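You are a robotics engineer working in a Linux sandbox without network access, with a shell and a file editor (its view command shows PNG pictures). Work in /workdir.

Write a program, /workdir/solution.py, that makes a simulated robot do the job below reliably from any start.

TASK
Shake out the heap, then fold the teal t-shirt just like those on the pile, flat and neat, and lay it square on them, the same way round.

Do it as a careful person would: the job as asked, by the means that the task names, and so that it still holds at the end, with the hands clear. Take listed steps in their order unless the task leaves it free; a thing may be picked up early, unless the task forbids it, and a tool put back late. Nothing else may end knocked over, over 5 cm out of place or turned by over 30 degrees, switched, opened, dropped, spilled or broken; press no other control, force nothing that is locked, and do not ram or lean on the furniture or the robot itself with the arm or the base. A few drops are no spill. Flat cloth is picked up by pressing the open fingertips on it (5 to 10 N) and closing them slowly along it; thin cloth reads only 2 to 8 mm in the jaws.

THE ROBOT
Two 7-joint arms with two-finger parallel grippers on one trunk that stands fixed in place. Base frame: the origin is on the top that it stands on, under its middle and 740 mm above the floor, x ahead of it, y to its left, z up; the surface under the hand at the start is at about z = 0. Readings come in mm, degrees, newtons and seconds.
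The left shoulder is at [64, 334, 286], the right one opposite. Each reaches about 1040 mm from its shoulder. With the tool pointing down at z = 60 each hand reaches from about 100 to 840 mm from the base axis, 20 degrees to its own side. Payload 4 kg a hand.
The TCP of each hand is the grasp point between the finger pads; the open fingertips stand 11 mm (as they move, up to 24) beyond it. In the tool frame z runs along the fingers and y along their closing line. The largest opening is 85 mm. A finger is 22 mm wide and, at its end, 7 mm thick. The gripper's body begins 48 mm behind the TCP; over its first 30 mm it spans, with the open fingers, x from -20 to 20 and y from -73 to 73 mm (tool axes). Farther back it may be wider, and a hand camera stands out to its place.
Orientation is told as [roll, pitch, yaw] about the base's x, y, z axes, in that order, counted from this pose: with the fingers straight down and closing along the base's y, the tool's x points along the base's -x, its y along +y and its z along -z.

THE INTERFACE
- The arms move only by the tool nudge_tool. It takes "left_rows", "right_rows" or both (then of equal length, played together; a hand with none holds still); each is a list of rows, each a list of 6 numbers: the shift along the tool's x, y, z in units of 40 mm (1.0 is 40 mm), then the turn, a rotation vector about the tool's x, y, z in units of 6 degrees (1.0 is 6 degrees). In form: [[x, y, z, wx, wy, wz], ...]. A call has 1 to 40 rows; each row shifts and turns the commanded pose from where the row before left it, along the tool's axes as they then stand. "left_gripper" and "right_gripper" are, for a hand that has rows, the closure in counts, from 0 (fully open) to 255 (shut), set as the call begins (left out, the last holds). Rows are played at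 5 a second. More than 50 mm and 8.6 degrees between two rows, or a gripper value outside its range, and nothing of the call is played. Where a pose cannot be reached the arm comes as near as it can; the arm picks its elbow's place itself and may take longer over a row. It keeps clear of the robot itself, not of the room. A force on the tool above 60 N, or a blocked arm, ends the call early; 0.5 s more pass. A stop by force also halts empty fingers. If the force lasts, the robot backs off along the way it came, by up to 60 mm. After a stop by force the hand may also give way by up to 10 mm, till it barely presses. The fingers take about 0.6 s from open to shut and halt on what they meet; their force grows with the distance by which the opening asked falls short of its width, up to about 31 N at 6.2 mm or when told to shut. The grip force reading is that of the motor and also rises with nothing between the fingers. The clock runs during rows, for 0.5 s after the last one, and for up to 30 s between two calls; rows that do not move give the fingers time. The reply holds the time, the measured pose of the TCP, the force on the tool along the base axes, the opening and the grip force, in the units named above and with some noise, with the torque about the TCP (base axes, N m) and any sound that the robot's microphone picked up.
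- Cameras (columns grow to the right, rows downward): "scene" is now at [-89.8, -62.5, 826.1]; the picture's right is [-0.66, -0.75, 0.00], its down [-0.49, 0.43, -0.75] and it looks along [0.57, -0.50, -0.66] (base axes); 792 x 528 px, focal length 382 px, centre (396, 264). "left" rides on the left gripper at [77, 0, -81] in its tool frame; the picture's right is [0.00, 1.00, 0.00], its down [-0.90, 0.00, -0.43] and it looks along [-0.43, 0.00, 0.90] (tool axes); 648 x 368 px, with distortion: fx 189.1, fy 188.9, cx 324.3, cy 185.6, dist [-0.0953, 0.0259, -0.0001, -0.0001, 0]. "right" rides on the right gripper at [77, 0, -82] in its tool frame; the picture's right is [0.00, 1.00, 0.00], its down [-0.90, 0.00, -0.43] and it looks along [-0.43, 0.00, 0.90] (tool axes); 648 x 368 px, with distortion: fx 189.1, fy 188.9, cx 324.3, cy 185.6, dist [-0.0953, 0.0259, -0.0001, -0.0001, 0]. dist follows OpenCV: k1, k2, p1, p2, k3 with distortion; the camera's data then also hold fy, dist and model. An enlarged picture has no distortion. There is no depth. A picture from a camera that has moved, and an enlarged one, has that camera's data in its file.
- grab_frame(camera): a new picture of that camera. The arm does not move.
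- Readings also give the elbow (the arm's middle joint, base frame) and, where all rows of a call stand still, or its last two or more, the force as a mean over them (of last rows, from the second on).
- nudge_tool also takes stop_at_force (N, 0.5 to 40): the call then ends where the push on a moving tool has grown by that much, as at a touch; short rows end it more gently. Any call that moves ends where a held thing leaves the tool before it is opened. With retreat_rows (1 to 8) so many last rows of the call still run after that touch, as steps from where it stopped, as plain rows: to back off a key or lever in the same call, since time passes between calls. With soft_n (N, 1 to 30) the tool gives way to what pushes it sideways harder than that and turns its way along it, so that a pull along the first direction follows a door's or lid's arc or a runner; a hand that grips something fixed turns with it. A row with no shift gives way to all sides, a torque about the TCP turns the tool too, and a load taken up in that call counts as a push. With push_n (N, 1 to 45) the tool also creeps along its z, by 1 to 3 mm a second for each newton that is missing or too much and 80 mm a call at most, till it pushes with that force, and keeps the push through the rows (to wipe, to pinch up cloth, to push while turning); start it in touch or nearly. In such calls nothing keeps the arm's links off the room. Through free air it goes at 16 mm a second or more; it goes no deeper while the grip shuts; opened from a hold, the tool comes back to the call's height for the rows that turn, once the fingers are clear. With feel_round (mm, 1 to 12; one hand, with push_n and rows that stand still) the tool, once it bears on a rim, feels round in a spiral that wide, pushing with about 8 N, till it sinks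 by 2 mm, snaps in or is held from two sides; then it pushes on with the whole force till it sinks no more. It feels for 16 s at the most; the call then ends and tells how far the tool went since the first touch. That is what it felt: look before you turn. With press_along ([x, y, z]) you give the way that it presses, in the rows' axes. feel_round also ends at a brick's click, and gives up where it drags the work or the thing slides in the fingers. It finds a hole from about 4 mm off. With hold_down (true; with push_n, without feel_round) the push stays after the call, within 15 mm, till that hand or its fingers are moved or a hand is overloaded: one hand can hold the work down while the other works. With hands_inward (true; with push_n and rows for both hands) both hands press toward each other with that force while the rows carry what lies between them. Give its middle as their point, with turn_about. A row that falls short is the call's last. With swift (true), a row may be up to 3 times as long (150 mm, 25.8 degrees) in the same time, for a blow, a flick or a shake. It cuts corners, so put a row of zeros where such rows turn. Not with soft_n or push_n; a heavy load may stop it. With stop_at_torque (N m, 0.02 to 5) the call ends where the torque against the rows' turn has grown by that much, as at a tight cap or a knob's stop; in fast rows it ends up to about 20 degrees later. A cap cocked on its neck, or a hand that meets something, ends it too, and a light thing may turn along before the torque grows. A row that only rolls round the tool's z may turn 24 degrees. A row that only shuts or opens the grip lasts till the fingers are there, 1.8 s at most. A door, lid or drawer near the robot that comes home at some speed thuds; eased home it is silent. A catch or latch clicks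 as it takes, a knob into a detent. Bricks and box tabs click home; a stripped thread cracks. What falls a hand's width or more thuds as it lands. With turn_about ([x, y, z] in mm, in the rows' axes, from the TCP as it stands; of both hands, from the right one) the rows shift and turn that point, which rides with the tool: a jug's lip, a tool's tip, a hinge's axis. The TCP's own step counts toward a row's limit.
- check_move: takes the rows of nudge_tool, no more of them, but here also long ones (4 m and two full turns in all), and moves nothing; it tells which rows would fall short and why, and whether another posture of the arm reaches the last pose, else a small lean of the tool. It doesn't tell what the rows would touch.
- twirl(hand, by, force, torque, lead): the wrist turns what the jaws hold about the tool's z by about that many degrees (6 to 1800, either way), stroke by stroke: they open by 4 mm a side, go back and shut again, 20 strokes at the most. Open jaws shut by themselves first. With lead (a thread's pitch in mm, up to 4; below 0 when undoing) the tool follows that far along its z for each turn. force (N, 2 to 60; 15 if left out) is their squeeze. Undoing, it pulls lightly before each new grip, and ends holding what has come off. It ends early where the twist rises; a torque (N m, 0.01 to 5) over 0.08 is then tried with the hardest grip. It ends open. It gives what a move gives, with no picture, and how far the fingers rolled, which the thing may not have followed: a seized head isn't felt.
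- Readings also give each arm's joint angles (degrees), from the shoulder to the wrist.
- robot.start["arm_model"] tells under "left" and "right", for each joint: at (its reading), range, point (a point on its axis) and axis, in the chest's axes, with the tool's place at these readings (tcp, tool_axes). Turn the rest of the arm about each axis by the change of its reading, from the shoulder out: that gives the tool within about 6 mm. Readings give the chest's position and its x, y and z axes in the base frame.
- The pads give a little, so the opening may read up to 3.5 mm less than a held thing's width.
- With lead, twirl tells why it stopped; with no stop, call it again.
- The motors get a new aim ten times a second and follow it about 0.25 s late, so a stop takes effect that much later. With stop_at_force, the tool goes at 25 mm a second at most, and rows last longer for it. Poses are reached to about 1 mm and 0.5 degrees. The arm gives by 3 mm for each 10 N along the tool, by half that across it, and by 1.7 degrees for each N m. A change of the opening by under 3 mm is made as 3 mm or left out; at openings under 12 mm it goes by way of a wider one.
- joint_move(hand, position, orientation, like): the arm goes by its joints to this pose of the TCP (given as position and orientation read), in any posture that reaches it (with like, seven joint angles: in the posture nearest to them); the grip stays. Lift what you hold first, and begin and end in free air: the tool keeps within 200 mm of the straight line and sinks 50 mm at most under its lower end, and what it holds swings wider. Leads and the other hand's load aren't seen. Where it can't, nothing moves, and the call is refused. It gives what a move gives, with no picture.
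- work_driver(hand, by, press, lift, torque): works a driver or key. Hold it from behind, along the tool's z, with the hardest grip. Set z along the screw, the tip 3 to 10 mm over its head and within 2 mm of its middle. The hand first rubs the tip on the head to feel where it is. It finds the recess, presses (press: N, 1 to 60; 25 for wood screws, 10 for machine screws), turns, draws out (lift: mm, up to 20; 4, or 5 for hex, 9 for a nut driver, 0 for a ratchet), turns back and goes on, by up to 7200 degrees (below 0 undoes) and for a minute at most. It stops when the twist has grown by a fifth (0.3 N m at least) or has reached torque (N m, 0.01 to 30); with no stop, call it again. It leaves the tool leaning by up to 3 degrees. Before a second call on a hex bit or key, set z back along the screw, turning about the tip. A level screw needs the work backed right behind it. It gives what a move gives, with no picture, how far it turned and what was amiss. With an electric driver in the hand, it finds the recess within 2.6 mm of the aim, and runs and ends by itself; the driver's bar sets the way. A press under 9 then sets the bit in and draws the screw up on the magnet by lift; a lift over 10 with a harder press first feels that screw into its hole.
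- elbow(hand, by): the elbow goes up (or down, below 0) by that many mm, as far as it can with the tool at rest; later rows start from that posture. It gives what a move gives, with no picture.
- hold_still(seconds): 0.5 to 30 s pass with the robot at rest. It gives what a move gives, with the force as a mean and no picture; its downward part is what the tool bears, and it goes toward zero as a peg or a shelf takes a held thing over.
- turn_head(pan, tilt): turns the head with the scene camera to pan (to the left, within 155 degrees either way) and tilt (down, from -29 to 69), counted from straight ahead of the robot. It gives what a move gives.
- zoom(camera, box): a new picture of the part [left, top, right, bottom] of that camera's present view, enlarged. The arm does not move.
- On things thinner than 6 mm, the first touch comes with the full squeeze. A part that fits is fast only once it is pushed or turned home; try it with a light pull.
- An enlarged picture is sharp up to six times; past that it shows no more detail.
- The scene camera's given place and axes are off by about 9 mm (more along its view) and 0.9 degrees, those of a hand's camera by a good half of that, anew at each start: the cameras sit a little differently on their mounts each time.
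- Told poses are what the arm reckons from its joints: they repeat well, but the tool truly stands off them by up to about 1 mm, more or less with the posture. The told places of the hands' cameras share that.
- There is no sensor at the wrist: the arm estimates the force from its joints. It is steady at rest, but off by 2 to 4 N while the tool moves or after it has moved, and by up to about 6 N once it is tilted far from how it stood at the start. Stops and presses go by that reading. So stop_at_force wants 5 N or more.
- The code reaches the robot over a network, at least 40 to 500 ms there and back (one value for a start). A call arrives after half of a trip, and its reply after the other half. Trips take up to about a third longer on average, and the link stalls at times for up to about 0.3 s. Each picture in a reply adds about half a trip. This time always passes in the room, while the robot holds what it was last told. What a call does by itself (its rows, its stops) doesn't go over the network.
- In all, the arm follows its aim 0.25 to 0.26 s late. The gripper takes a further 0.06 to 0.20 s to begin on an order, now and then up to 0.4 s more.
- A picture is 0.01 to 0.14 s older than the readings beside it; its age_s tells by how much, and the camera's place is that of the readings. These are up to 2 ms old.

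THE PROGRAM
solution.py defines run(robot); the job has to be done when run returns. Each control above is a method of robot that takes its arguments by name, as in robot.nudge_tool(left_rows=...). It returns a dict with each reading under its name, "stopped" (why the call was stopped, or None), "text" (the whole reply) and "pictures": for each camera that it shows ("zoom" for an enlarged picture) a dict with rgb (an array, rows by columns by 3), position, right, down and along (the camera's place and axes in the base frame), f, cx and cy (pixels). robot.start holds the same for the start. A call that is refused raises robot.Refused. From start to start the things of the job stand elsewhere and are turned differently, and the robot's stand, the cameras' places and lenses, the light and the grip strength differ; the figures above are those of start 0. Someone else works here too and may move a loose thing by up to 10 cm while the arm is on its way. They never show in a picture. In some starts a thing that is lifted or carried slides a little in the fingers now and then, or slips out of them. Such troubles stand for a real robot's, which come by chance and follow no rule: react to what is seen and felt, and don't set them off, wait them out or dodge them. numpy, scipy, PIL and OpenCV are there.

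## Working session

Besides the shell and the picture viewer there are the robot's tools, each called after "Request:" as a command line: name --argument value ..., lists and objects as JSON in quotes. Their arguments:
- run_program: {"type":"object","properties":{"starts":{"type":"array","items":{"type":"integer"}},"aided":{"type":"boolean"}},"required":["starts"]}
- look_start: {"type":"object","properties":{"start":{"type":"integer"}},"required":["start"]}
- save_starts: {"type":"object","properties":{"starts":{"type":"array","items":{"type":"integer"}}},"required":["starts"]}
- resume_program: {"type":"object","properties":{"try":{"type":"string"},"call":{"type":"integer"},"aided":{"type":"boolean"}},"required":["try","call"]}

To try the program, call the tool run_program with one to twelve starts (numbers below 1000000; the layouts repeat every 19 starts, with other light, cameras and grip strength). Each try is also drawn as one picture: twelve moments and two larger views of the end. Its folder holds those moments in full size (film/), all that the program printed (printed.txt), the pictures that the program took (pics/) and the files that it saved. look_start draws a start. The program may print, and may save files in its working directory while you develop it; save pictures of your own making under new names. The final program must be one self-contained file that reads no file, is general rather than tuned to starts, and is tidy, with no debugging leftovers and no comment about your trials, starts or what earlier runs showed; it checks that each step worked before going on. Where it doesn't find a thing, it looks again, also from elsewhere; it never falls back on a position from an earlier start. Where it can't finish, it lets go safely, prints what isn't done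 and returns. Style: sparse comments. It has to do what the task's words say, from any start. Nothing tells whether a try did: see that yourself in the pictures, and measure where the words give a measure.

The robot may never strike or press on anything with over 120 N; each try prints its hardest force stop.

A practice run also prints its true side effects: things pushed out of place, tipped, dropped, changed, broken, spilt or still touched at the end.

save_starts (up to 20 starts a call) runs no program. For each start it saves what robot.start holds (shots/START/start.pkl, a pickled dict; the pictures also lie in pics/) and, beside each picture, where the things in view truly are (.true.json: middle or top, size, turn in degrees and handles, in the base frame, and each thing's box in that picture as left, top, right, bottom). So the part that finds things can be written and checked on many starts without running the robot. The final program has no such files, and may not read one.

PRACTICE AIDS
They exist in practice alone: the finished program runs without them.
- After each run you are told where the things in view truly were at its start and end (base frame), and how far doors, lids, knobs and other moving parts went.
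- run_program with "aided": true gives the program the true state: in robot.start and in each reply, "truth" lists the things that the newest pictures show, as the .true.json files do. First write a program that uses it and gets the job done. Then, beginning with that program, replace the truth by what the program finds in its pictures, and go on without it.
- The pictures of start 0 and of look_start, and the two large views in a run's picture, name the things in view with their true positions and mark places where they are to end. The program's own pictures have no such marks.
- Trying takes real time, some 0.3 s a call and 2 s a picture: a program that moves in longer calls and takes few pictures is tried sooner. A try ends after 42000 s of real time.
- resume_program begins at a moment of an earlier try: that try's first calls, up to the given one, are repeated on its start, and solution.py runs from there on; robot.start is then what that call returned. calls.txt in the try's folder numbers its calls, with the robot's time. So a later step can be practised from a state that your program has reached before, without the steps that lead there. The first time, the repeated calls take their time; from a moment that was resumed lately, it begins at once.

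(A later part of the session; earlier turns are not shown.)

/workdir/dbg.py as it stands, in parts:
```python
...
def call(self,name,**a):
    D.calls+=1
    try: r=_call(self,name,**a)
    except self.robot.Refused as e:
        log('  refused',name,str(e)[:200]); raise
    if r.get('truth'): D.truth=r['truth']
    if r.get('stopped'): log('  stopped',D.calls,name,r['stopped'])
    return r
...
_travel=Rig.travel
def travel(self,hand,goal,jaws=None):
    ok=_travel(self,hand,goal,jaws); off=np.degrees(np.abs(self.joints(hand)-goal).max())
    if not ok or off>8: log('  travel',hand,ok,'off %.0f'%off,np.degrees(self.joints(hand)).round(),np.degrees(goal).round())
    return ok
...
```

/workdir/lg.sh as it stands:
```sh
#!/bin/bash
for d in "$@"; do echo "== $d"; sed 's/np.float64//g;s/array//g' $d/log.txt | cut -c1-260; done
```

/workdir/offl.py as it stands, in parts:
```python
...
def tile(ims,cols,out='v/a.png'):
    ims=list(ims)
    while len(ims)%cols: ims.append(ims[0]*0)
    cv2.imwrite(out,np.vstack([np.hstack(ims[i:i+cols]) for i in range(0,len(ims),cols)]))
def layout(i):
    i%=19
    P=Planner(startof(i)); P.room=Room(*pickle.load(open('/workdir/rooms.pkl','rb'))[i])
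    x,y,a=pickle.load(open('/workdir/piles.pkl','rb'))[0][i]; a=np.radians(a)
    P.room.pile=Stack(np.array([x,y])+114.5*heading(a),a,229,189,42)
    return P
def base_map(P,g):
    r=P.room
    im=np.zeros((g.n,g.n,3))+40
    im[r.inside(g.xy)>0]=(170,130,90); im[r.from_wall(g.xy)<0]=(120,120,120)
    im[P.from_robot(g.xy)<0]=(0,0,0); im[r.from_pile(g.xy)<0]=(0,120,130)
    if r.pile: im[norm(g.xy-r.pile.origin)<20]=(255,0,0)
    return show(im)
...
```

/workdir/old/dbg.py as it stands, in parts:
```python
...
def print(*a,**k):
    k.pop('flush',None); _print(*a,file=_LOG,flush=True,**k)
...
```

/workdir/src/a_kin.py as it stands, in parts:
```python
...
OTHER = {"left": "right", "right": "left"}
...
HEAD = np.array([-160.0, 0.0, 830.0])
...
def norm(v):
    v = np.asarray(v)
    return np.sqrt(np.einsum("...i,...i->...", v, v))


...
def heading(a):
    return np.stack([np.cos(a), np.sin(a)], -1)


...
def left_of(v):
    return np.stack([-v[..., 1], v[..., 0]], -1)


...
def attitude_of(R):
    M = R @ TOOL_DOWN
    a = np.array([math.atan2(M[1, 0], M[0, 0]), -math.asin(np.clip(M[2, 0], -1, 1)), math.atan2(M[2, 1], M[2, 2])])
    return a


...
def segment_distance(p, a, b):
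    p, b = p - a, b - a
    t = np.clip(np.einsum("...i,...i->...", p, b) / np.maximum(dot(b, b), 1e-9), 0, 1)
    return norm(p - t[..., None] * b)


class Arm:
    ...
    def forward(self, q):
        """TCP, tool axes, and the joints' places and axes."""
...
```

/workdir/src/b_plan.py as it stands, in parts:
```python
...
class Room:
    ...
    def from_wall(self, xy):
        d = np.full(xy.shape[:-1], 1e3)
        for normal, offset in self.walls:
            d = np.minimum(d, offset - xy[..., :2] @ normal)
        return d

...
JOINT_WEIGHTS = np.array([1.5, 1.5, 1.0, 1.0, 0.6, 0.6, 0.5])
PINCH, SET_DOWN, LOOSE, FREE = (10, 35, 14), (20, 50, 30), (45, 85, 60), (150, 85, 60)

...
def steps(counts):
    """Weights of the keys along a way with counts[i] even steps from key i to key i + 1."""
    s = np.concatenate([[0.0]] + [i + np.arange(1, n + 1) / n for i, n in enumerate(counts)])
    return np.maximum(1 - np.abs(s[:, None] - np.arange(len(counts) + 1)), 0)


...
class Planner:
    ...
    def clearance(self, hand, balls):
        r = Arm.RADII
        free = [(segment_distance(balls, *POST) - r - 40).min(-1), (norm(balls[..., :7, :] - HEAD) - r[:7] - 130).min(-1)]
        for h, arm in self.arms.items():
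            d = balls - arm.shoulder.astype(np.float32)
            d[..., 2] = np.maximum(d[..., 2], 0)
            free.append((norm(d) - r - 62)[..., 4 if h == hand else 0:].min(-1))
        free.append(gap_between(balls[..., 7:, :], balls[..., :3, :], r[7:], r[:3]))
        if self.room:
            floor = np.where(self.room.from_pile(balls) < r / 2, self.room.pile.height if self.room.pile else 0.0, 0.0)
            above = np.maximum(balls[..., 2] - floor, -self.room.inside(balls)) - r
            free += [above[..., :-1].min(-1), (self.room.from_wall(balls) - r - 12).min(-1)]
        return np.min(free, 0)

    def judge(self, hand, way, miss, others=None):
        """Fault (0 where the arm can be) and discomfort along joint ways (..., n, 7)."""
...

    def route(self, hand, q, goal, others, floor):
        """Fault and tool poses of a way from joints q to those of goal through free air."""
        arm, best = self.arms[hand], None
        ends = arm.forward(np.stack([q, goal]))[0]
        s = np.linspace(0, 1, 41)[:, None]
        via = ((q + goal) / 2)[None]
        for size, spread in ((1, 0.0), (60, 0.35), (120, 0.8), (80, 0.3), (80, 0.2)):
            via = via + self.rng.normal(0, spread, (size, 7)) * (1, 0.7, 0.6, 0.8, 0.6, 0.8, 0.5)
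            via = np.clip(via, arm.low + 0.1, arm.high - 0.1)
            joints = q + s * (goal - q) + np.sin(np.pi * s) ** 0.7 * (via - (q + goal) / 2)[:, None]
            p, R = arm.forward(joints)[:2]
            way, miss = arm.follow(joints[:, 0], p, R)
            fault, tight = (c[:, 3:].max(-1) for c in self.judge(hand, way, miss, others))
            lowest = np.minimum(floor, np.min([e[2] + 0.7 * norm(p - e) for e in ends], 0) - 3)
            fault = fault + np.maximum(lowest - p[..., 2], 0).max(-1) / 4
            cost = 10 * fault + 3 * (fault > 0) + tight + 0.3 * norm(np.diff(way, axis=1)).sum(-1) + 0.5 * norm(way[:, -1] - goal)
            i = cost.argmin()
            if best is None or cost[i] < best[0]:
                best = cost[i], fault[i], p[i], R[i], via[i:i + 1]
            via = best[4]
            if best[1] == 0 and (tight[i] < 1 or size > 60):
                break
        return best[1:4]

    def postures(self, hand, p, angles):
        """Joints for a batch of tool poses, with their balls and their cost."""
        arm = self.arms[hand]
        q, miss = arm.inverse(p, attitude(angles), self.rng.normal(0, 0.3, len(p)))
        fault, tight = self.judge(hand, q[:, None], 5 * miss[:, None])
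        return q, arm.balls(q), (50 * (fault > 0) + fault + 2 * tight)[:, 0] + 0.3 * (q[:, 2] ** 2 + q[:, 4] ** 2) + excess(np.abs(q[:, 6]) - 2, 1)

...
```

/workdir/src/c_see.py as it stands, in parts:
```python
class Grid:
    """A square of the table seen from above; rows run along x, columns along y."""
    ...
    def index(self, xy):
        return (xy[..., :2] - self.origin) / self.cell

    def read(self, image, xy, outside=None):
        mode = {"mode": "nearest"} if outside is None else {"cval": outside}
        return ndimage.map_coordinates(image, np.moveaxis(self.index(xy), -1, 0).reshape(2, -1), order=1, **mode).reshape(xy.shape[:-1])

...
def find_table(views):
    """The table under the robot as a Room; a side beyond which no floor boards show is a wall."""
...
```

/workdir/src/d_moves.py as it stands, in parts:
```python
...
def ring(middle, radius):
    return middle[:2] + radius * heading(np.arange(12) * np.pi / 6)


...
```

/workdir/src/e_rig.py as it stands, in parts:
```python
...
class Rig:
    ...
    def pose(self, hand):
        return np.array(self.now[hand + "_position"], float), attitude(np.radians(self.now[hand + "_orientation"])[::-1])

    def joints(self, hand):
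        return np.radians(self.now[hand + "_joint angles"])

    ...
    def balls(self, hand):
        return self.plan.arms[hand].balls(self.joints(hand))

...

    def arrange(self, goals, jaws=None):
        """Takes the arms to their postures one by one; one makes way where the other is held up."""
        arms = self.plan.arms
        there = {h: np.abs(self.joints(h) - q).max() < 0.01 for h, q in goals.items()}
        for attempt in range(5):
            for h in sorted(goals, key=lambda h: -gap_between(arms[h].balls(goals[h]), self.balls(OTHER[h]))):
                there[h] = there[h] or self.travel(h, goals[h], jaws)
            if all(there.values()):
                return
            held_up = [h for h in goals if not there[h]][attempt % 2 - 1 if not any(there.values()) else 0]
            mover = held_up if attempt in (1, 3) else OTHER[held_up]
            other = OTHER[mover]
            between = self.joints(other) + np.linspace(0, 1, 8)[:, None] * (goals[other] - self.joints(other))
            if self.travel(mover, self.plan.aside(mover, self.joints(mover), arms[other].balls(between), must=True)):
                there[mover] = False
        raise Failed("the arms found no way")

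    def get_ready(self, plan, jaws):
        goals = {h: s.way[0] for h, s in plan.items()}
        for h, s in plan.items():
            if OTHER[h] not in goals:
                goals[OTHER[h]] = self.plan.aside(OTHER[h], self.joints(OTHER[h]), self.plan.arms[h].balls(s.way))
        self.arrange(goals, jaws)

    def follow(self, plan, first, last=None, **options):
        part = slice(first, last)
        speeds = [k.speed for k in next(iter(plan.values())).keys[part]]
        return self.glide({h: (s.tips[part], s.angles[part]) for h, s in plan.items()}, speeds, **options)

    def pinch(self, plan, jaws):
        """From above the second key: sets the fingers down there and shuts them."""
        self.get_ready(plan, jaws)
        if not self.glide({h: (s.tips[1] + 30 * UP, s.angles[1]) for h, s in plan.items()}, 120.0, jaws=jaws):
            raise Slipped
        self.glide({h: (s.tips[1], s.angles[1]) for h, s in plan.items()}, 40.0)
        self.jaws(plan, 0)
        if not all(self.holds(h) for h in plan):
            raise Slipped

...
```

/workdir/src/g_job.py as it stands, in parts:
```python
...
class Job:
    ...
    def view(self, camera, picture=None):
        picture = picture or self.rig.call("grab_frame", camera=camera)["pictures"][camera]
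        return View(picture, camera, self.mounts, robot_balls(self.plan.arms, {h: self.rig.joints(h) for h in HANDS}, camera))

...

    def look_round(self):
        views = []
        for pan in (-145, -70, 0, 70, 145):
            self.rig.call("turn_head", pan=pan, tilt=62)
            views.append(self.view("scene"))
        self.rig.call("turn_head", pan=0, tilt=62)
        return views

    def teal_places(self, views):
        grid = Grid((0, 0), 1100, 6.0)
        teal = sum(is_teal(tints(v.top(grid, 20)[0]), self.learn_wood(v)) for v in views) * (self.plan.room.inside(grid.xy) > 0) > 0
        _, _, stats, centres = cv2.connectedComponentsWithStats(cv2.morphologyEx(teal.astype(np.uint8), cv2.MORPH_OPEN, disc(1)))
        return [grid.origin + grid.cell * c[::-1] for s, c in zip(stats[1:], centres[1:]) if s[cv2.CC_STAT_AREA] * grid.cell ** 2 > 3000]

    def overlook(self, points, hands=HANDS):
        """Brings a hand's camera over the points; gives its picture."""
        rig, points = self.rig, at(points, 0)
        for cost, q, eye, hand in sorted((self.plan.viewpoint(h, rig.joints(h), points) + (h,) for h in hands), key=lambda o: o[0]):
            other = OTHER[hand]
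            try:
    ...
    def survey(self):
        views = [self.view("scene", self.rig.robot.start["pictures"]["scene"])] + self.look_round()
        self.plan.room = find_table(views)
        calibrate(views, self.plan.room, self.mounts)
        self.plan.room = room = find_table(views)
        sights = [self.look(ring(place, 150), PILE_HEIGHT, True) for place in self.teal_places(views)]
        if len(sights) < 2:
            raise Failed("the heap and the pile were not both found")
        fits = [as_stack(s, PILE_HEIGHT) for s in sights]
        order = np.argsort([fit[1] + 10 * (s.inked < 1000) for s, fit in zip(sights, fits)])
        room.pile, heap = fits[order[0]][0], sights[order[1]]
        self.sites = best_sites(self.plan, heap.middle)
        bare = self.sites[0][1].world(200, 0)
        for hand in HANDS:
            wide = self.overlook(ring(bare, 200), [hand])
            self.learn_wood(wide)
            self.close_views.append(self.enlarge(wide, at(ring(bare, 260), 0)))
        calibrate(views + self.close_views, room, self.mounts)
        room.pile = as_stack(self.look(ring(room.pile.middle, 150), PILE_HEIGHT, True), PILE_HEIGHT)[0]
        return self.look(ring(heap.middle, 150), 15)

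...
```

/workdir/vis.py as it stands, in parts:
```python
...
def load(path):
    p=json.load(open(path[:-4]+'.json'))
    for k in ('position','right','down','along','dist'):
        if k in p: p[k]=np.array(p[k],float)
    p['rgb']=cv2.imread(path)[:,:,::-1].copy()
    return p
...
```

View /workdir/v/a.png

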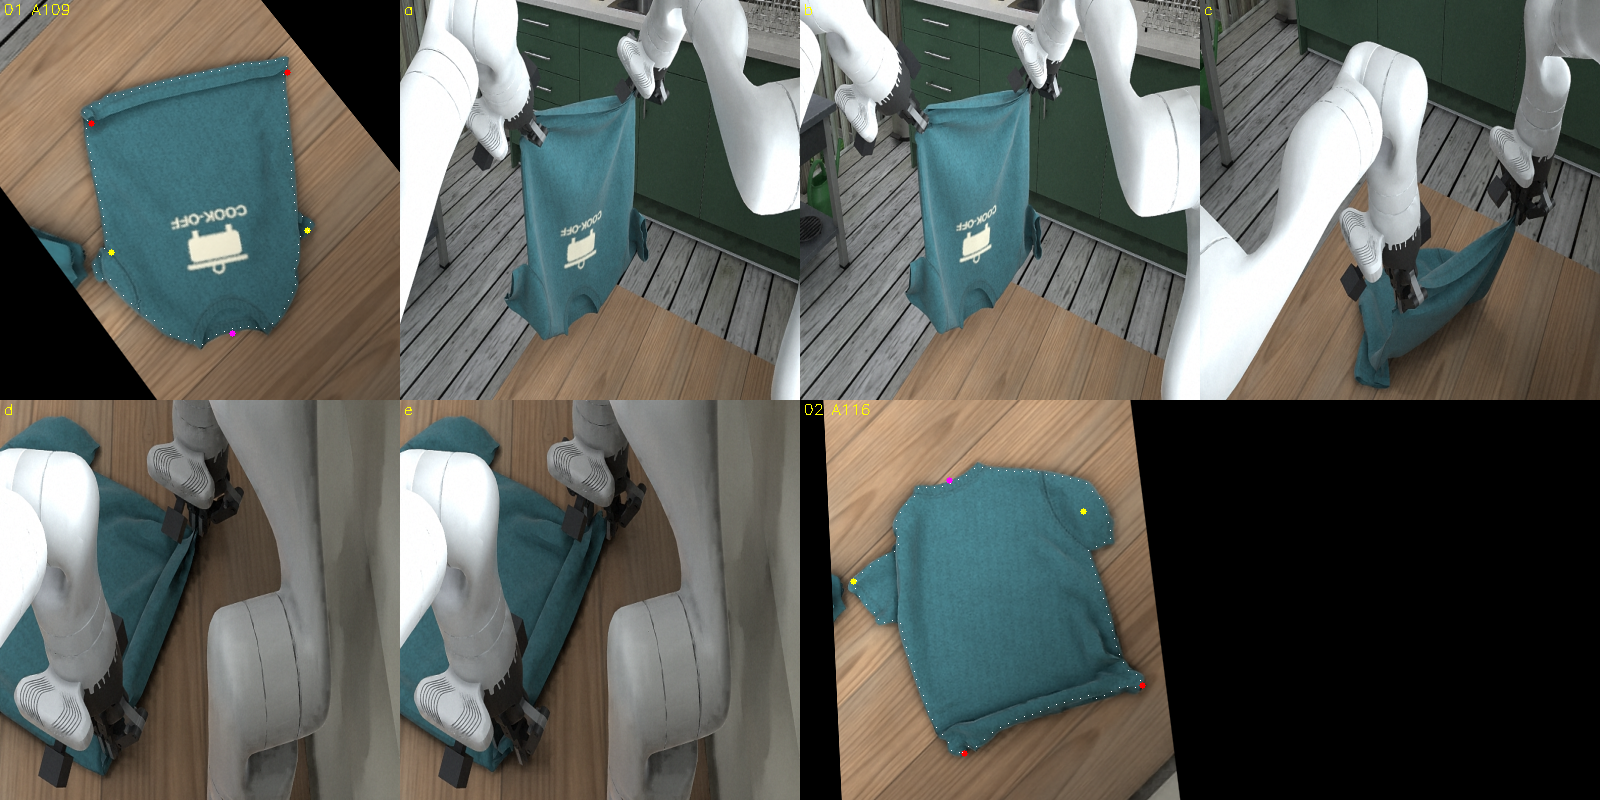

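```bash
cd /workdir && cat > t1.py <<'EOF'
from offl import *
ims=[]
for i in (0,1,2,4,5,6,8,10,13,14,16,17):
    P=layout(i); g=Grid((100,0),950,5.0); im=base_map(P,g)
    t=[t for t in json.load(open(glob.glob(f'shots/{i}/pics/*scene.true.json')[0])) if True] if False else None
    cv2.putText(im,str(i),(3,14),0,0.5,(0,255,255),1); ims.append(im)
tile(ims,4)
EOF
python3 t1.py; ./lg.sh runs/026_start5 runs/026_start14 | cut -c1-230
```

```text
== runs/026_start5
   31   short 12 [('left', ([ 179., -302.,  345.]))] time_s: 20.3 | left_position: [43.0, -81.2, 829.4] | left_orientation: [-47.3, -60.1, -14.2] | left_contact_force: [0.0, 0.0, 1.0] | left_wrist_torque: [-0.09, -0.13, -0.16] | l
   32   short 13 [('left', ([ 180., -301.,  346.]))] time_s: 21.1 | left_position: [43.8, -81.0, 830.4] | left_orientation: [-47.3, -60.1, -14.1] | left_contact_force: [-0.3, 0.2, 1.0] | left_wrist_torque: [0.01, -0.17, -0.25] | l
   32   travel left False off 108 [ 18. -17. -58.  44.   4.  76. 140.] [126. -14. -14.  85.  -7. 104.  75.]
   38   short 16 [('left', ([ 180., -301.,  346.]))] time_s: 27.3 | left_position: [43.6, -81.0, 830.3] | left_orientation: [-47.3, -60.1, -14.2] | left_contact_force: [-0.3, 0.3, 1.0] | left_wrist_torque: [0.0, -0.16, -0.27] | le
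   40   short 17 [('left', ([ 180., -301.,  346.]))] time_s: 28.1 | left_position: [43.7, -81.0, 830.3] | left_orientation: [-47.3, -60.1, -14.2] | left_contact_force: [-0.3, 0.5, 1.1] | left_wrist_torque: [0.01, -0.17, -0.28] | l
   40   travel left False off 108 [ 18. -17. -58.  44.   4.  76. 140.] [126. -14. -14.  85.  -7. 104.  75.]
   52 look 1 call 24 left mid [-181.4  237.8] area 34188 ink 5528 blind 0.00 eye [-192.  267.  570.] top 112.0 open 0.21
   56 look 2 call 27 left mid [196.5 -43.7] area 23272 ink 36 blind 0.00 eye [187. -42. 608.] top 112.0 open 0.21
   88   short 33 [('right', ([372., 146., 281.]))] time_s: 74.2 | left_position: [-343.4, 260.2, 278.7] | left_orientation: [-18.2, 3.6, 126.5] | left_contact_force: [1.4, -1.2, 1.2] | left_wrist_torque: [-0.23, 0.22, -0.07] | lef
   90   short 34 [('right', ([370., 146., 281.]))] time_s: 75.8 | left_position: [-343.4, 260.2, 278.8] | left_orientation: [-18.2, 3.6, 126.5] | left_contact_force: [1.4, -1.2, 1.1] | left_wrist_torque: [-0.22, 0.22, -0.08] | lef
   90   travel right False off 104 [ 61.   5. -62.  34.  26. 104.  80.] [145.  26. -14.  49.   9. 103. -24.]
   93   short 37 [('right', ([370., 146., 281.]))] time_s: 79.1 | left_position: [-228.8, 391.0, 315.8] | left_orientation: [-21.2, -13.0, 121.4] | left_contact_force: [2.7, 0.4, 1.1] | left_wrist_torque: [-0.2, 0.53, -0.07] | lef
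   94   short 38 [('right', ([370., 146., 281.]))] time_s: 80.0 | left_position: [-228.8, 391.0, 315.8] | left_orientation: [-21.2, -13.0, 121.4] | left_contact_force: [2.8, 0.5, 1.1] | left_wrist_torque: [-0.2, 0.55, -0.07] | lef
   94   travel right False off 104 [ 61.   5. -62.  34.  26. 104.  80.] [145.  26. -14.  49.   9. 103. -24.]
  100   short 42 [('right', ([383., 204., 288.]))] time_s: 88.3 | left_position: [-343.2, 259.7, 278.6] | left_orientation: [-17.9, 3.7, 126.5] | left_contact_force: [-0.3, 0.1, 0.8] | left_wrist_torque: [-0.19, 0.03, -0.24] | lef
  101   short 43 [('right', ([381., 204., 290.]))] time_s: 90.0 | left_position: [-343.2, 259.7, 278.7] | left_orientation: [-17.9, 3.7, 126.5] | left_contact_force: [-0.4, 0.1, 0.7] | left_wrist_torque: [-0.18, 0.02, -0.24] | lef
  101   travel right False off 85 [ 87.   6. -26.  33.  21.  96.  61.] [145.  26. -14.  49.   9. 103. -24.]
  106   short 47 [('right', ([380., 203., 290.]))] time_s: 95.7 | left_position: [-344.1, 260.1, 277.3] | left_orientation: [-18.4, 4.1, 126.6] | left_contact_force: [1.2, -0.6, -0.2] | left_wrist_torque: [-0.07, 0.04, -0.04] | le
  107   short 48 [('right', ([380., 203., 290.]))] time_s: 96.6 | left_position: [-344.1, 260.1, 277.4] | left_orientation: [-18.4, 4.1, 126.6] | left_contact_force: [1.3, -0.5, -0.2] | left_wrist_torque: [-0.08, 0.04, -0.03] | le
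  107   travel right False off 84 [ 87.   7. -26.  33.  21.  97.  60.] [145.  26. -14.  49.   9. 103. -24.]
  112   short 51 [('right', ([245., 257., 291.]))] time_s: 103.0 | left_position: [-344.1, 260.1, 277.3] | left_orientation: [-18.4, 4.1, 126.6] | left_contact_force: [1.2, -0.5, -0.1] | left_wrist_torque: [-0.09, 0.05, -0.03] | l
  114   short 52 [('right', ([243., 255., 292.]))] time_s: 104.6 | left_position: [-344.1, 260.1, 277.4] | left_orientation: [-18.4, 4.1, 126.6] | left_contact_force: [1.2, -0.4, -0.1] | left_wrist_torque: [-0.1, 0.03, -0.04] | le
  114   travel right False off 60 [ 85.   6. -12.  48. -27.  72.  11.] [145.  26. -14.  49.   9. 103. -24.]
  116 Traceback (most recent call last):
  File "solution.py", line 1469, in run
    try: f(robot)
         ~^^^^^^^
  File "solution.py", line 1475, in run
    s=job.survey(); save_state(job)
  File "solution.py", line 1340, in survey
    wide = self.overlook(ring(bare, 200), [hand])
  File "solution.py", line 1305, in overlook
    raise Failed("no camera could be brought over the table")
<run_path>.Failed: no camera could be brought over the table

== runs/026_start14
   36 look 1 call 15 right mid [-184.4  188. ] area 34812 ink 5792 blind 0.00 eye [-161.  147.  523.] top 112.0 open 0.21
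   42 look 2 call 19 right mid [360.3 -55. ] area 23284 ink 8 blind 0.00 eye [358. -51. 607.] top 112.0 open 0.21
   73   short 25 [('right', ([317., 299., 358.]))] time_s: 55.0 | left_position: [-372.8, 178.6, 281.0] | left_orientation: [2.0, -13.3, 41.5] | left_contact_force: [0.3, -0.5, -1.0] | left_wrist_torque: [0.14, 0.06, 0.09] | left_
   74   short 26 [('right', ([318., 299., 358.]))] time_s: 55.9 | left_position: [-372.8, 178.6, 280.8] | left_orientation: [2.0, -13.3, 41.5] | left_contact_force: [0.3, -0.5, -1.1] | left_wrist_torque: [0.16, 0.06, 0.07] | left_
   74   travel right False off 72 [ 73.  -2. -23.  42.  -5.  76.  14.] [145.  11. -23.  70.  12.  91. -23.]
   76   short 28 [('right', ([318., 299., 358.]))] time_s: 58.4 | left_position: [-387.4, 166.0, 285.7] | left_orientation: [0.0, -16.5, -8.9] | left_contact_force: [-0.3, 1.3, -0.9] | left_wrist_torque: [-0.16, 0.05, 0.02] | left
   76   short 29 [('right', ([318., 299., 358.]))] time_s: 59.3 | left_position: [-387.4, 166.0, 285.6] | left_orientation: [0.0, -16.5, -8.9] | left_contact_force: [-0.2, 1.3, -0.9] | left_wrist_torque: [-0.15, 0.05, 0.02] | left
   76   travel right False off 72 [ 73.  -2. -23.  42.  -5.  76.  14.] [145.  11. -23.  70.  12.  91. -23.]
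   85   short 33 [('right', ([ 269.,   40., -109.]))] time_s: 73.0 | left_position: [-371.6, 178.8, 280.9] | left_orientation: [1.7, -13.1, 41.4] | left_contact_force: [1.8, 2.0, -1.6] | left_wrist_torque: [-0.32, 0.26, 0.15] | le
   85   travel right False off 182 [175.  88. 158. 104. -29. 117. 130.] [145.  11. -23.  70.  12.  91. -23.]
   87   travel right False off 182 [175.  88. 158. 104. -29. 117. 130.] [145.  11. -23.  70.  12.  91. -23.]
   89   travel right False off 123 [175.  88. 158. 104. -29. 117. 130.] [163.  23.  35.  71. -22.  94.  94.]
   89   travel right False off 182 [175.  88. 158. 104. -29. 117. 130.] [145.  11. -23.  70.  12.  91. -23.]
   90 Traceback (most recent call last):
  File "solution.py", line 1469, in run
    try: f(robot)
         ~^^^^^^^
  File "solution.py", line 1475, in run
    s=job.survey(); save_state(job)
  File "solution.py", line 1340, in survey
    wide = self.overlook(ring(bare, 200), [hand])
  File "solution.py", line 1305, in overlook
    raise Failed("no camera could be brought over the table")
<run_path>.Failed: no camera could be brought over the table
```

View /workdir/v/a.png

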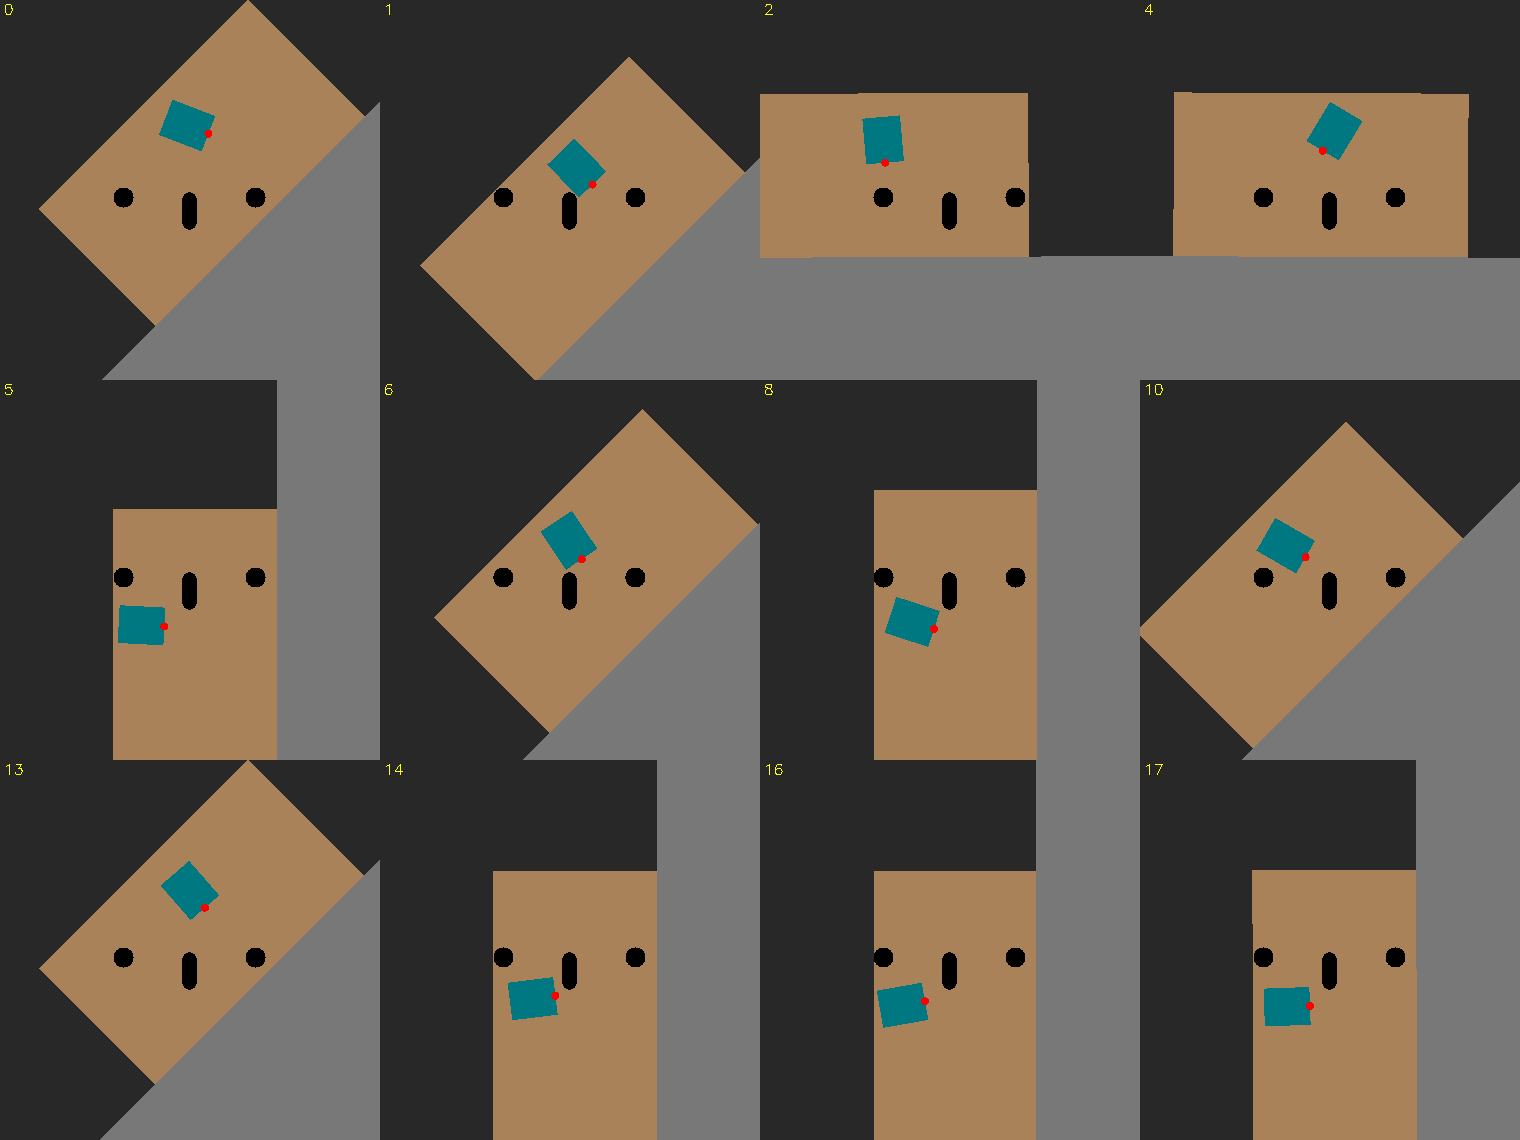

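```bash
cd /workdir && cp -r src old/src_026 && python3 - <<'EOF'
import re
def sub(f,a,b):
    s=open(f).read(); assert s.count(a)==1,(f,a,s.count(a)); open(f,'w').write(s.replace(a,b))
sub('src/b_plan.py',"(norm(balls[..., :7, :] - HEAD) - r[:7] - 130).min(-1)]","(norm(balls - HEAD) - r - 140).min(-1)]")
sub('src/b_plan.py','''        via = ((q + goal) / 2)[None]
        for size, spread in ((1, 0.0), (60, 0.35), (120, 0.8), (80, 0.3), (80, 0.2)):
            via = via + self.rng.normal(0, spread, (size, 7)) * (1, 0.7, 0.6, 0.8, 0.6, 0.8, 0.5)
''','''        via = middle = ((q + goal) / 2)[None]
        for size, spread in ((1, 0.0), (60, 0.35), (120, 0.7), (80, 0.3), (80, 0.2), (80, 0.1)):
            via = np.tile(via, (size, 1))
            if size > 100:
                via[::2], via[::2, 1:6] = middle, TUCKED
                spread = np.resize([0.25, spread], (size, 1))
            via = via + spread * self.rng.normal(size=(size, 7)) * (1, 0.7, 0.6, 0.8, 0.6, 0.8, 0.5)
''')
sub('src/b_plan.py',"(via - (q + goal) / 2)[:, None]","(via - middle)[:, None]")
sub('src/b_plan.py',"PINCH, SET_DOWN,","TUCKED = np.radians([-15, 0, 125, 0, 70])\nPINCH, SET_DOWN,")
EOF
cat > t1.py <<'EOF'
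from offl import *
P=layout(5)
print(np.degrees(P.arms['right'].low),np.degrees(P.arms['right'].high))
cases=[('left',[44,34,1,46,0,99,136],[126,-14,-14,85,-7,104,75],[-20,21,22,80,-8,80,-136]),
('right',[-20,21,22,80,-8,80,-136],[145,26,-14,49,9,103,-24],[-150,10,0,100,0,70,0]),
('right',[20,21,0,80,0,80,0],[145,11,-23,70,12,91,-23],[-150,10,0,100,0,70,0]),
('right',[145,11,-23,70,12,91,-23],[20,21,0,80,0,80,0],[-150,10,0,100,0,70,0]),
('right',[20,40,0,90,0,50,0],[155,50,0,80,0,50,0],[-150,10,0,100,0,70,0]),
('left',[-20,21,0,80,0,80,0],[-150,30,0,80,0,70,0],[0,10,0,100,0,70,0]),
]
for h,q,g,o in cases:
    out=[]
    for k in range(6):
        t=time.time(); f,p,R=P.route(h,np.radians(q),np.radians(g),P.arms[OTHER[h]].balls(np.radians(o)),150.)
        way,_=P.arms[h].follow(np.radians(q),p,R)
        out.append('%.1f/%.0f'%(f,np.degrees(abs(way[-1]-np.radians(g)).max())))
    print(h,out,'%.1fs'%(time.time()-t),p[20].round(),np.degrees(way[20]).round())
EOF
python3 t1.py
```

```text
[-175. -126. -175.    2. -175. -117. -175.] [175. 126. 175. 145. 175. 117. 175.]
left ['0.0/59', '0.0/57', '0.0/48', '0.0/48', '0.0/43', '0.0/65'] 0.0s [ 40. 120. 559.] [ 57. -18. -20.  73.  -8. 111. 114.]
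right ['0.0/44', '10.8/48', '0.0/58', '0.0/58', '11.1/41', '0.0/58'] 0.1s [ -48. -305.  235.] [ 65.   5. -60. 131. -12.  77. -90.]
right ['0.0/41', '0.0/35', '0.0/40', '0.0/38', '0.0/42', '0.0/39'] 0.1s [  -8. -234.  223.] [ 71.   3. -45. 128.  -2.  75.  -6.]
right ['0.0/44', '0.0/45', '0.0/45', '0.0/41', '0.0/47', '0.0/45'] 0.1s [  16. -178.  173.] [106.   1.   8. 137.  -5.  55. -12.]
right ['4.2/34', '4.6/29', '5.4/38', '6.3/45', '4.7/37', '7.0/40'] 0.2s [ -55. -178.  211.] [ 82.  -3. -48. 129.   2.  60.   7.]
left ['0.0/44', '0.0/44', '0.0/44', '0.0/44', '0.0/44', '0.0/44'] 0.0s [103. 809. 272.] [-69.  26.  25.  81. -11.  76.   9.]
```

```bash
cd /workdir && sed -n 1,60p runs/026_start10/calls.txt | cut -c1-60 | paste - - - | column -t; grep -h refused runs/026*/log.txt | head; grep -l joint_move runs/0{0,1,2}*/solution.py | cut -d/ -f2 | cut -d_ -f1 | uniq | tr '\n' ' '
```

```text
008 009 010 011 012 013 014 015 016 017 018 019 020 021 022 023 024 025 026 027 bash: column: command not found
```

```bash
cd /workdir && sed -n 1,66p runs/026_start10/calls.txt | cut -c1-30 | paste - - - - - -; grep -n -A6 "joint_move" runs/008*/solution.py | head -60; ls runs/008*/ | head -20
```

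```text
1 2.4 s turn_head	2 2.6 s grab_frame	3 4.8 s turn_head	4 5.1 s grab_frame	5 7.2 s turn_head	6 7.4 s grab_frame
7 9.5 s turn_head	8 9.8 s grab_frame	9 12.0 s turn_head	10 12.2 s grab_frame	11 15.2 s turn_head	12 20.5 s nudge_tool
13 22.3 s joint_move	14 22.4 s grab_frame	15 22.8 s zoom	16 25.9 s nudge_tool	17 26.1 s grab_frame	18 26.4 s zoom
19 34.0 s nudge_tool	20 35.9 s nudge_tool	21 37.7 s joint_move	22 38.0 s grab_frame	23 38.2 s zoom	24 41.1 s nudge_tool
25 42.7 s joint_move	26 44.9 s nudge_tool	27 46.3 s joint_move	28 46.5 s grab_frame	29 46.8 s zoom	30 51.9 s nudge_tool
31 53.6 s joint_move	32 55.9 s nudge_tool	33 57.7 s joint_move	34 57.9 s grab_frame	35 58.2 s zoom	36 61.6 s nudge_tool
37 63.6 s joint_move	38 63.8 s grab_frame	39 64.2 s zoom	40 66.8 s nudge_tool	41 68.7 s joint_move	42 72.0 s nudge_tool
43 74.1 s nudge_tool	44 75.6 s nudge_tool	45 77.3 s nudge_tool	46 85.2 s nudge_tool	47 86.9 s nudge_tool	48 88.2 s nudge_tool
49 90.2 s nudge_tool	50 90.4 s grab_frame	51 90.7 s zoom	52 95.1 s nudge_tool	53 98.5 s joint_move	54 102.6 s nudge_tool
55 104.7 s nudge_tool	56 106.2 s nudge_tool	57 109.3 s nudge_tool	58 116.5 s nudge_tool	59 118.2 s nudge_tool	60 119.5 s nudge_tool
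61 121.0 s nudge_tool	62 122.4 s joint_move	63 125.5 s nudge_tool	64 127.6 s joint_move	65 127.8 s grab_frame	66 128.1 s zoom
runs/008_start12/solution.py:79:        b.take(robot.joint_move(hand=h,position=[480,sg*330,300],orientation=[0,0,180],like=[0,25,0,80,0,75,0])); rec('joint',h)
runs/008_start12/solution.py-80-    for i in range(14):
runs/008_start12/solution.py-81-        g={}
runs/008_start12/solution.py-82-        for h,sg in (('left',1),('right',-1)):
runs/008_start12/solution.py-83-            g[h]=(np.array([rng.uniform(330,600),sg*rng.uniform(130,400),rng.uniform(180,480)]),Rot.from_rotvec(np.r_[rng.normal(0,0.3,2),0]).as_matrix()@down(180+rng.uniform(-80,80)))
runs/008_start12/solution.py-84-        b.move(**g); rec('rows',g)
runs/008_start12/solution.py-85-        if i%5==4:
--
runs/008_start12/solution.py:91:            b.take(robot.joint_move(hand=h,position=pos,orientation=o,like=like)); rec('joint',(pos,o,like))
runs/008_start12/solution.py-92-        except robot.Refused as e: print(e)
runs/008_start12/solution.py-93-    pickle.dump(log,open('log.pkl','wb'))
--
runs/008_start4/solution.py:79:        b.take(robot.joint_move(hand=h,position=[480,sg*330,300],orientation=[0,0,180],like=[0,25,0,80,0,75,0])); rec('joint',h)
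runs/008_start4/solution.py-80-    for i in range(14):
runs/008_start4/solution.py-81-        g={}
runs/008_start4/solution.py-82-        for h,sg in (('left',1),('right',-1)):
runs/008_start4/solution.py-83-            g[h]=(np.array([rng.uniform(330,600),sg*rng.uniform(130,400),rng.uniform(180,480)]),Rot.from_rotvec(np.r_[rng.normal(0,0.3,2),0]).as_matrix()@down(180+rng.uniform(-80,80)))
runs/008_start4/solution.py-84-        b.move(**g); rec('rows',g)
runs/008_start4/solution.py-85-        if i%5==4:
--
runs/008_start4/solution.py:91:            b.take(robot.joint_move(hand=h,position=pos,orientation=o,like=like)); rec('joint',(pos,o,like))
runs/008_start4/solution.py-92-        except robot.Refused as e: print(e)
runs/008_start4/solution.py-93-    pickle.dump(log,open('log.pkl','wb'))
--
runs/008_start9/solution.py:79:        b.take(robot.joint_move(hand=h,position=[480,sg*330,300],orientation=[0,0,180],like=[0,25,0,80,0,75,0])); rec('joint',h)
runs/008_start9/solution.py-80-    for i in range(14):
runs/008_start9/solution.py-81-        g={}
runs/008_start9/solution.py-82-        for h,sg in (('left',1),('right',-1)):
runs/008_start9/solution.py-83-            g[h]=(np.array([rng.uniform(330,600),sg*rng.uniform(130,400),rng.uniform(180,480)]),Rot.from_rotvec(np.r_[rng.normal(0,0.3,2),0]).as_matrix()@down(180+rng.uniform(-80,80)))
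runs/008_start9/solution.py-84-        b.move(**g); rec('rows',g)
runs/008_start9/solution.py-85-        if i%5==4:
--
runs/008_start9/solution.py:91:            b.take(robot.joint_move(hand=h,position=pos,orientation=o,like=like)); rec('joint',(pos,o,like))
runs/008_start9/solution.py-92-        except robot.Refused as e: print(e)
runs/008_start9/solution.py-93-    pickle.dump(log,open('log.pkl','wb'))
runs/008_start12/:
calls.txt
film
film.png
log.pkl
pics
printed.txt
solution.py

runs/008_start4/:
calls.txt
film
film.png
log.pkl
pics
printed.txt
solution.py

runs/008_start9/:
calls.txt
```

```bash
cd /workdir && cat > ed.py <<'EOF'
import re
def sub(f,a,b):
    f='/workdir/src/'+f; s=open(f).read(); assert s.count(a)==1,(f,a,s.count(a)); open(f,'w').write(s.replace(a,b))
def between(f,a,b,new):
    f='/workdir/src/'+f; s=open(f).read(); assert s.count(a)==1,(f,a,s.count(a)); i=s.index(a); j=s.index(b,i+1) if b else len(s); open(f,'w').write(s[:i]+new+s[j:])
EOF
python3 - <<'EOF'
from ed import *
between('b_plan.py','    def route(','    def postures(','''    def route(self, hand, q, goal, others, floor=150.0):
        """Postures that lead from joints q to goal through free air, or None."""
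        arm, along, best = self.arms[hand], steps([12] * 3), None
        ends = arm.forward(np.stack([q, goal]))[0]
        vias = direct = (q + np.array([[1], [2]]) / 3 * (goal - q))[None]
        for size, spread in ((1, 0.0), (60, 0.3), (240, 0.5), (80, 0.3), (80, 0.2), (80, 0.1), (80, 0.05)):
            vias = np.tile(vias, (size, 1, 1))
            if size > 100:
                vias[::2], vias[::2, :, 1:6] = direct, self.rng.choice(TUCKED, (size // 2, 1))
            noise = self.rng.normal(size=(size, 1, 7)) + 0.6 * self.rng.normal(size=(size, 2, 7))
            vias = np.clip(vias + spread * self.rng.uniform(0.2, 1.2, (size, 1, 1)) * noise, arm.low + 0.1, arm.high - 0.1)
            way = along @ np.concatenate([np.tile(q, (size, 1, 1)), vias, np.tile(goal, (size, 1, 1))], 1)
            fault, tight = (c[:, 2:-1].max(-1) for c in self.judge(hand, way, 0, others))
            p = arm.forward(way)[0]
            lowest = np.minimum(floor, np.min([e[2] + 0.7 * norm(p - e) for e in ends], 0) - 3)
            fault = fault + np.maximum(np.maximum(lowest - p[..., 2], p[..., 2] - 1200), 0).max(-1) / 4
            cost = 10 * fault + 3 * (fault > 0) + tight + 0.3 * norm(np.diff(way, axis=1)).sum(-1)
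            i = cost.argmin()
            if best is None or cost[i] < best[0]:
                best = cost[i], fault[i], tight[i], way[i], p[i], vias[i:i + 1]
            _, fault, tight, way, p, vias = best
            if fault == 0 and tight < 1:
                break
        if fault > 0.5:
            return None
        stops = [0]
        for j in range(2, len(way)):
            i = stops[-1]
            bowed = np.abs(way[i:j + 1] - np.linspace(way[i], way[j], j - i + 1)).max() > 0.02
            if bowed or segment_distance(p[i:j], p[i], p[j]).max() > 70 or p[i:j, 2].min() < min(p[i, 2], p[j, 2]) - 20:
                stops.append(j - 1)
        return way[stops[1:] + [-1]]

''')
sub('b_plan.py',"TUCKED = np.radians([-15, 0, 125, 0, 70])","TUCKED = np.radians([[0, 0, 135, 0, 50], [0, 0, 138, 90, 90], [0, 0, 138, -90, 90], [0, 0, 30, 90, 100], [0, 0, 30, -90, 100]])")
between('e_rig.py','    def travel(','    def arrange(','''    def travel(self, hand, goal):
        """Takes a hand through free air to the posture goal."""
        arm = self.plan.arms[hand]
        for _ in range(2):
            stops = self.plan.route(hand, self.joints(hand), goal, self.balls(OTHER[hand]))
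            for q in [] if stops is None else stops:
                p, R = arm.forward(q)[:2]
                try:
                    self.call("joint_move", hand=hand, position=p.tolist(), like=np.degrees(q).tolist(),
                              orientation=np.degrees(attitude_of(R))[::-1].tolist())
                except self.robot.Refused:
                    break
                finally:
                    self.told[hand] = self.pose(hand)
                if np.degrees(np.abs(self.joints(hand) - q).max()) > 20:
                    break
            if np.degrees(np.abs(self.joints(hand) - goal).max()) <= 20 and norm(self.told[hand][0] - arm.forward(goal)[0]) < 15:
                return True
        return False

''')
sub('e_rig.py',"def arrange(self, goals, jaws=None):","def arrange(self, goals):")
sub('e_rig.py',"self.travel(h, goals[h], jaws)","self.travel(h, goals[h])")
sub('e_rig.py',"def get_ready(self, plan, jaws):","def get_ready(self, plan):")
sub('e_rig.py',"self.arrange(goals, jaws)","self.arrange(goals)")
sub('e_rig.py',"        self.get_ready(plan, jaws)\n","        self.get_ready(plan)\n")
between('g_job.py','    def look_round(','    def teal_places(','''    def look_round(self):
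        """Finds the table with the head's camera; the head turns back only as far as the walls leave room."""
        def glance(pan):
            self.rig.call("turn_head", pan=pan, tilt=62)
            return self.view("scene")

        views = [self.view("scene", self.rig.robot.start["pictures"]["scene"])] + [glance(pan) for pan in (-70, 0, 70)]
        room = find_table(views)
        for side in (1, -1):
            pans = side * np.arange(70, 146, 5)
            front = heading(np.radians(pans))
            free = np.minimum(*[room.from_wall(HEAD[:2] + 105 * front + s * 45 * left_of(front)) for s in (1, -1)]) > 20
            far = pans[max(np.cumprod(free).sum() - 1, 0)]
            if abs(far) > 100:
                views.append(glance(int(far)))
        self.rig.call("turn_head", pan=0, tilt=62)
        return views

''')
sub('g_job.py','views = [self.view("scene", self.rig.robot.start["pictures"]["scene"])] + self.look_round()','views = self.look_round()')
sub('g_job.py','''            wide = self.overlook(ring(bare, 200), [hand])
''','''            try:
                wide = self.overlook(ring(bare, 200), [hand])
            except Failed:
                continue
''')
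s=open('dbg.py').read().replace("def travel(self,hand,goal,jaws=None):\n    ok=_travel(self,hand,goal,jaws)","def travel(self,hand,goal):\n    ok=_travel(self,hand,goal)"); open('dbg.py','w').write(s)
EOF
cat > t1.py <<'EOF'
from offl import *
P=layout(5)
cases=[('left',[44,34,1,46,0,99,136],[126,-14,-14,85,-7,104,75],[-20,21,22,80,-8,80,-136]),
('right',[-20,21,22,80,-8,80,-136],[145,26,-14,49,9,103,-24],[-150,10,0,100,0,70,0]),
('right',[20,21,0,80,0,80,0],[145,11,-23,70,12,91,-23],[-150,10,0,100,0,70,0]),
('right',[145,11,-23,70,12,91,-23],[20,21,0,80,0,80,0],[-150,10,0,100,0,70,0]),
('right',[20,40,0,90,0,50,0],[155,50,0,80,0,50,0],[-150,10,0,100,0,70,0]),
('left',[-20,21,0,80,0,80,0],[-150,30,0,80,0,70,0],[0,10,0,100,0,70,0]),
]
for h,q,g,o in cases:
    out=[]
    for k in range(8):
        t=time.time(); w=P.route(h,np.radians(q),np.radians(g),P.arms[OTHER[h]].balls(np.radians(o)))
        out.append(None if w is None else len(w))
        if w is not None: W=w
    print(h,out,'%.1fs'%(time.time()-t),P.arms[h].forward(W[len(W)//2])[0].round(),np.degrees(W[len(W)//2]).round())
EOF
python3 t1.py
```

```text
left [4, 3, 3, 3, 4, 3, 3, 4] 0.0s [-109.  156.  492.] [119. -14. -10.  85.  -2. 100.  85.]
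right [None, None, None, None, None, None, None, None] 0.1s [-109. -156.  492.] [119. -14. -10.  85.  -2. 100.  85.]
right [4, 4, 4, 5, 5, 4, 4, 5] 0.1s [  26. -225.  171.] [145.   5.  13. 139.  10.  60. -15.]
right [5, 4, 4, 4, 5, 5, 4, 3] 0.1s [ 161. -118.  173.] [ 72.   6. -25. 137.  35.  49.   6.]
right [None, None, None, None, 4, 7, None, None] 0.1s [-206. -170. 1178.] [136.  -0.  38.  15. -76.  52.   4.]
left [3, 3, 3, 3, 3, 3, 3, 3] 0.0s [-340.  635.  238.] [-143.   29.    0.   80.    0.   71.    0.]
```

```bash
cd /workdir && cat > t1.py <<'EOF'
from offl import *
for L in (5,8,14):
    P=layout(L); bad=0;n=0; t=time.time(); ns=[]
    for k in range(40):
        qs=[]
        for xr in ((200,400),(-600,-300)):
            p=np.c_[P.rng.uniform(*xr,300),P.rng.uniform(-300,200,300),np.full(300,P.rng.uniform(110,500))]
            q,b,c=P.postures('right',p,P.rng.normal(0,(9,.2,.2),(300,3)))
            ok=np.flatnonzero(c<6); qs.append(q[P.rng.choice(ok)])
        w=P.route('right',qs[k%2],qs[1-k%2],P.arms['left'].balls(np.radians([60,10,0,100,0,70,0])))
        bad+=w is None
        if w is not None: ns.append((len(w),P.arms['right'].forward(w)[0][:,2].max()>800))
    print(L,bad,time.time()-t,np.mean(ns,0))
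print(P.clearance('right',P.arms['right'].balls(np.radians([145,26,-14,49,9,103,-24]))))
EOF
python3 t1.py
```

```text
5 28 5.8262553215026855 [4.  0.1]
8 32 5.960125684738159 [4.2 0. ]
14 28 5.839892625808716 [4.1 0.1]
22.240111158966954
```

```bash
cd /workdir && python3 - <<'EOF'
from ed import *
sub('b_plan.py','''            if size > 100:
                vias[::2], vias[::2, :, 1:6] = direct, self.rng.choice(TUCKED, (size // 2, 1))
''','''            spread = spread * self.rng.uniform(0.2, 1.2, (size, 1, 1))
            if size > 100:
                vias[60:] = q + self.rng.uniform((-0.1, 0.7), (0.4, 1.15), (size - 60, 2))[..., None] * (goal - q)
                vias[60:, :, 1:6], spread[60:] = self.rng.choice(TUCKED, (size - 60, 1)), spread[60:] / 6
''')
sub('b_plan.py',"vias + spread * self.rng.uniform(0.2, 1.2, (size, 1, 1)) * noise","vias + spread * noise")
sub('b_plan.py',"vias = direct = (q +","vias = (q +")
sub('b_plan.py',"(240, 0.5), (80, 0.3), (80, 0.2), (80, 0.1), (80, 0.05)","(300, 0.6), (80, 0.3), (80, 0.15), (80, 0.1), (80, 0.05)")
EOF
python3 t1.py; cat > t2.py <<'EOF'
from offl import *
P=layout(5); A=P.arms['right']
for T in TUCKED.tolist()+np.radians([[-4,0,140,0,80],[0,0,138,0,115],[0,0,138,0,-60],[0,0,25,0,0],[0,0,20,0,-60],[0,0,25,0,60],[0,0,25,0,110]]).tolist():
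    best=[]
    for j7 in np.radians([-170,-135,-90,-45,0,45,90,135]):
        q=np.array([np.r_[a,T,j7] for a in np.radians(np.arange(60,150,5))])
        best.append(P.clearance('right',A.balls(q)).min())
    print(np.degrees(T).round(),np.round(best),A.forward(q[6])[0].round())
EOF
python3 t2.py
```

```text
5 17 5.2632551193237305 [3.9 0. ]
8 20 5.369240760803223 [3.9 0. ]
14 17 5.4892048835754395 [3.8 0. ]
22.240111158966954
[  0.   0. 135.   0.  50.] [21. 21. 21. 10.  7. 10. 21. 21.] [  59. -135.  176.]
[  0.   0. 138.  90.  90.] [ 21.  21.  -2. -15. -14.  18.  21.  21.] [ 368. -120.  473.]
[  0.   0. 138. -90.  90.] [-42. -42. -43. -50. -53. -53. -50. -50.] [-251. -120.  473.]
[  0.   0.  30.  90. 100.] [21. 18. 19. 21. 21. 21. 21. 21.] [ 364. -200.  932.]
[  0.   0.  30. -90. 100.] [-78. -78. -78. -78. -78. -78. -78. -78.] [-246. -200.  932.]
[ -4.   0. 140.   0.  80.] [-60. -60. -66. -60. -60. -60. -66. -60.] [  59. -323.  229.]
[  0.   0. 138.   0. 115.] [-81. -81. -81. -81. -81. -81. -81. -81.] [  59. -416.  383.]
[  0.   0. 138.   0. -60.] [-68. -68. -68. -68. -68. -68. -68. -71.] [ 59. 183. 537.]
[ 0.  0. 25.  0.  0.] [21. 21. 21. 21. 21. 21. 21. 21.] [  59.  -66. 1272.]
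[  0.   0.  20.   0. -60.] [  1.  -8. -12. -23. -23. -24. -21.  -8.] [  59. -422. 1239.]
[ 0.  0. 25.  0. 60.] [-54. -47. -22.  -9.   8. -10. -22. -46.] [  59.  111. 1019.]
[  0.   0.  25.   0. 110.] [ -85.  -96. -102.  -96.  -85.  -96. -102.  -96.] [ 59.  22. 773.]
```

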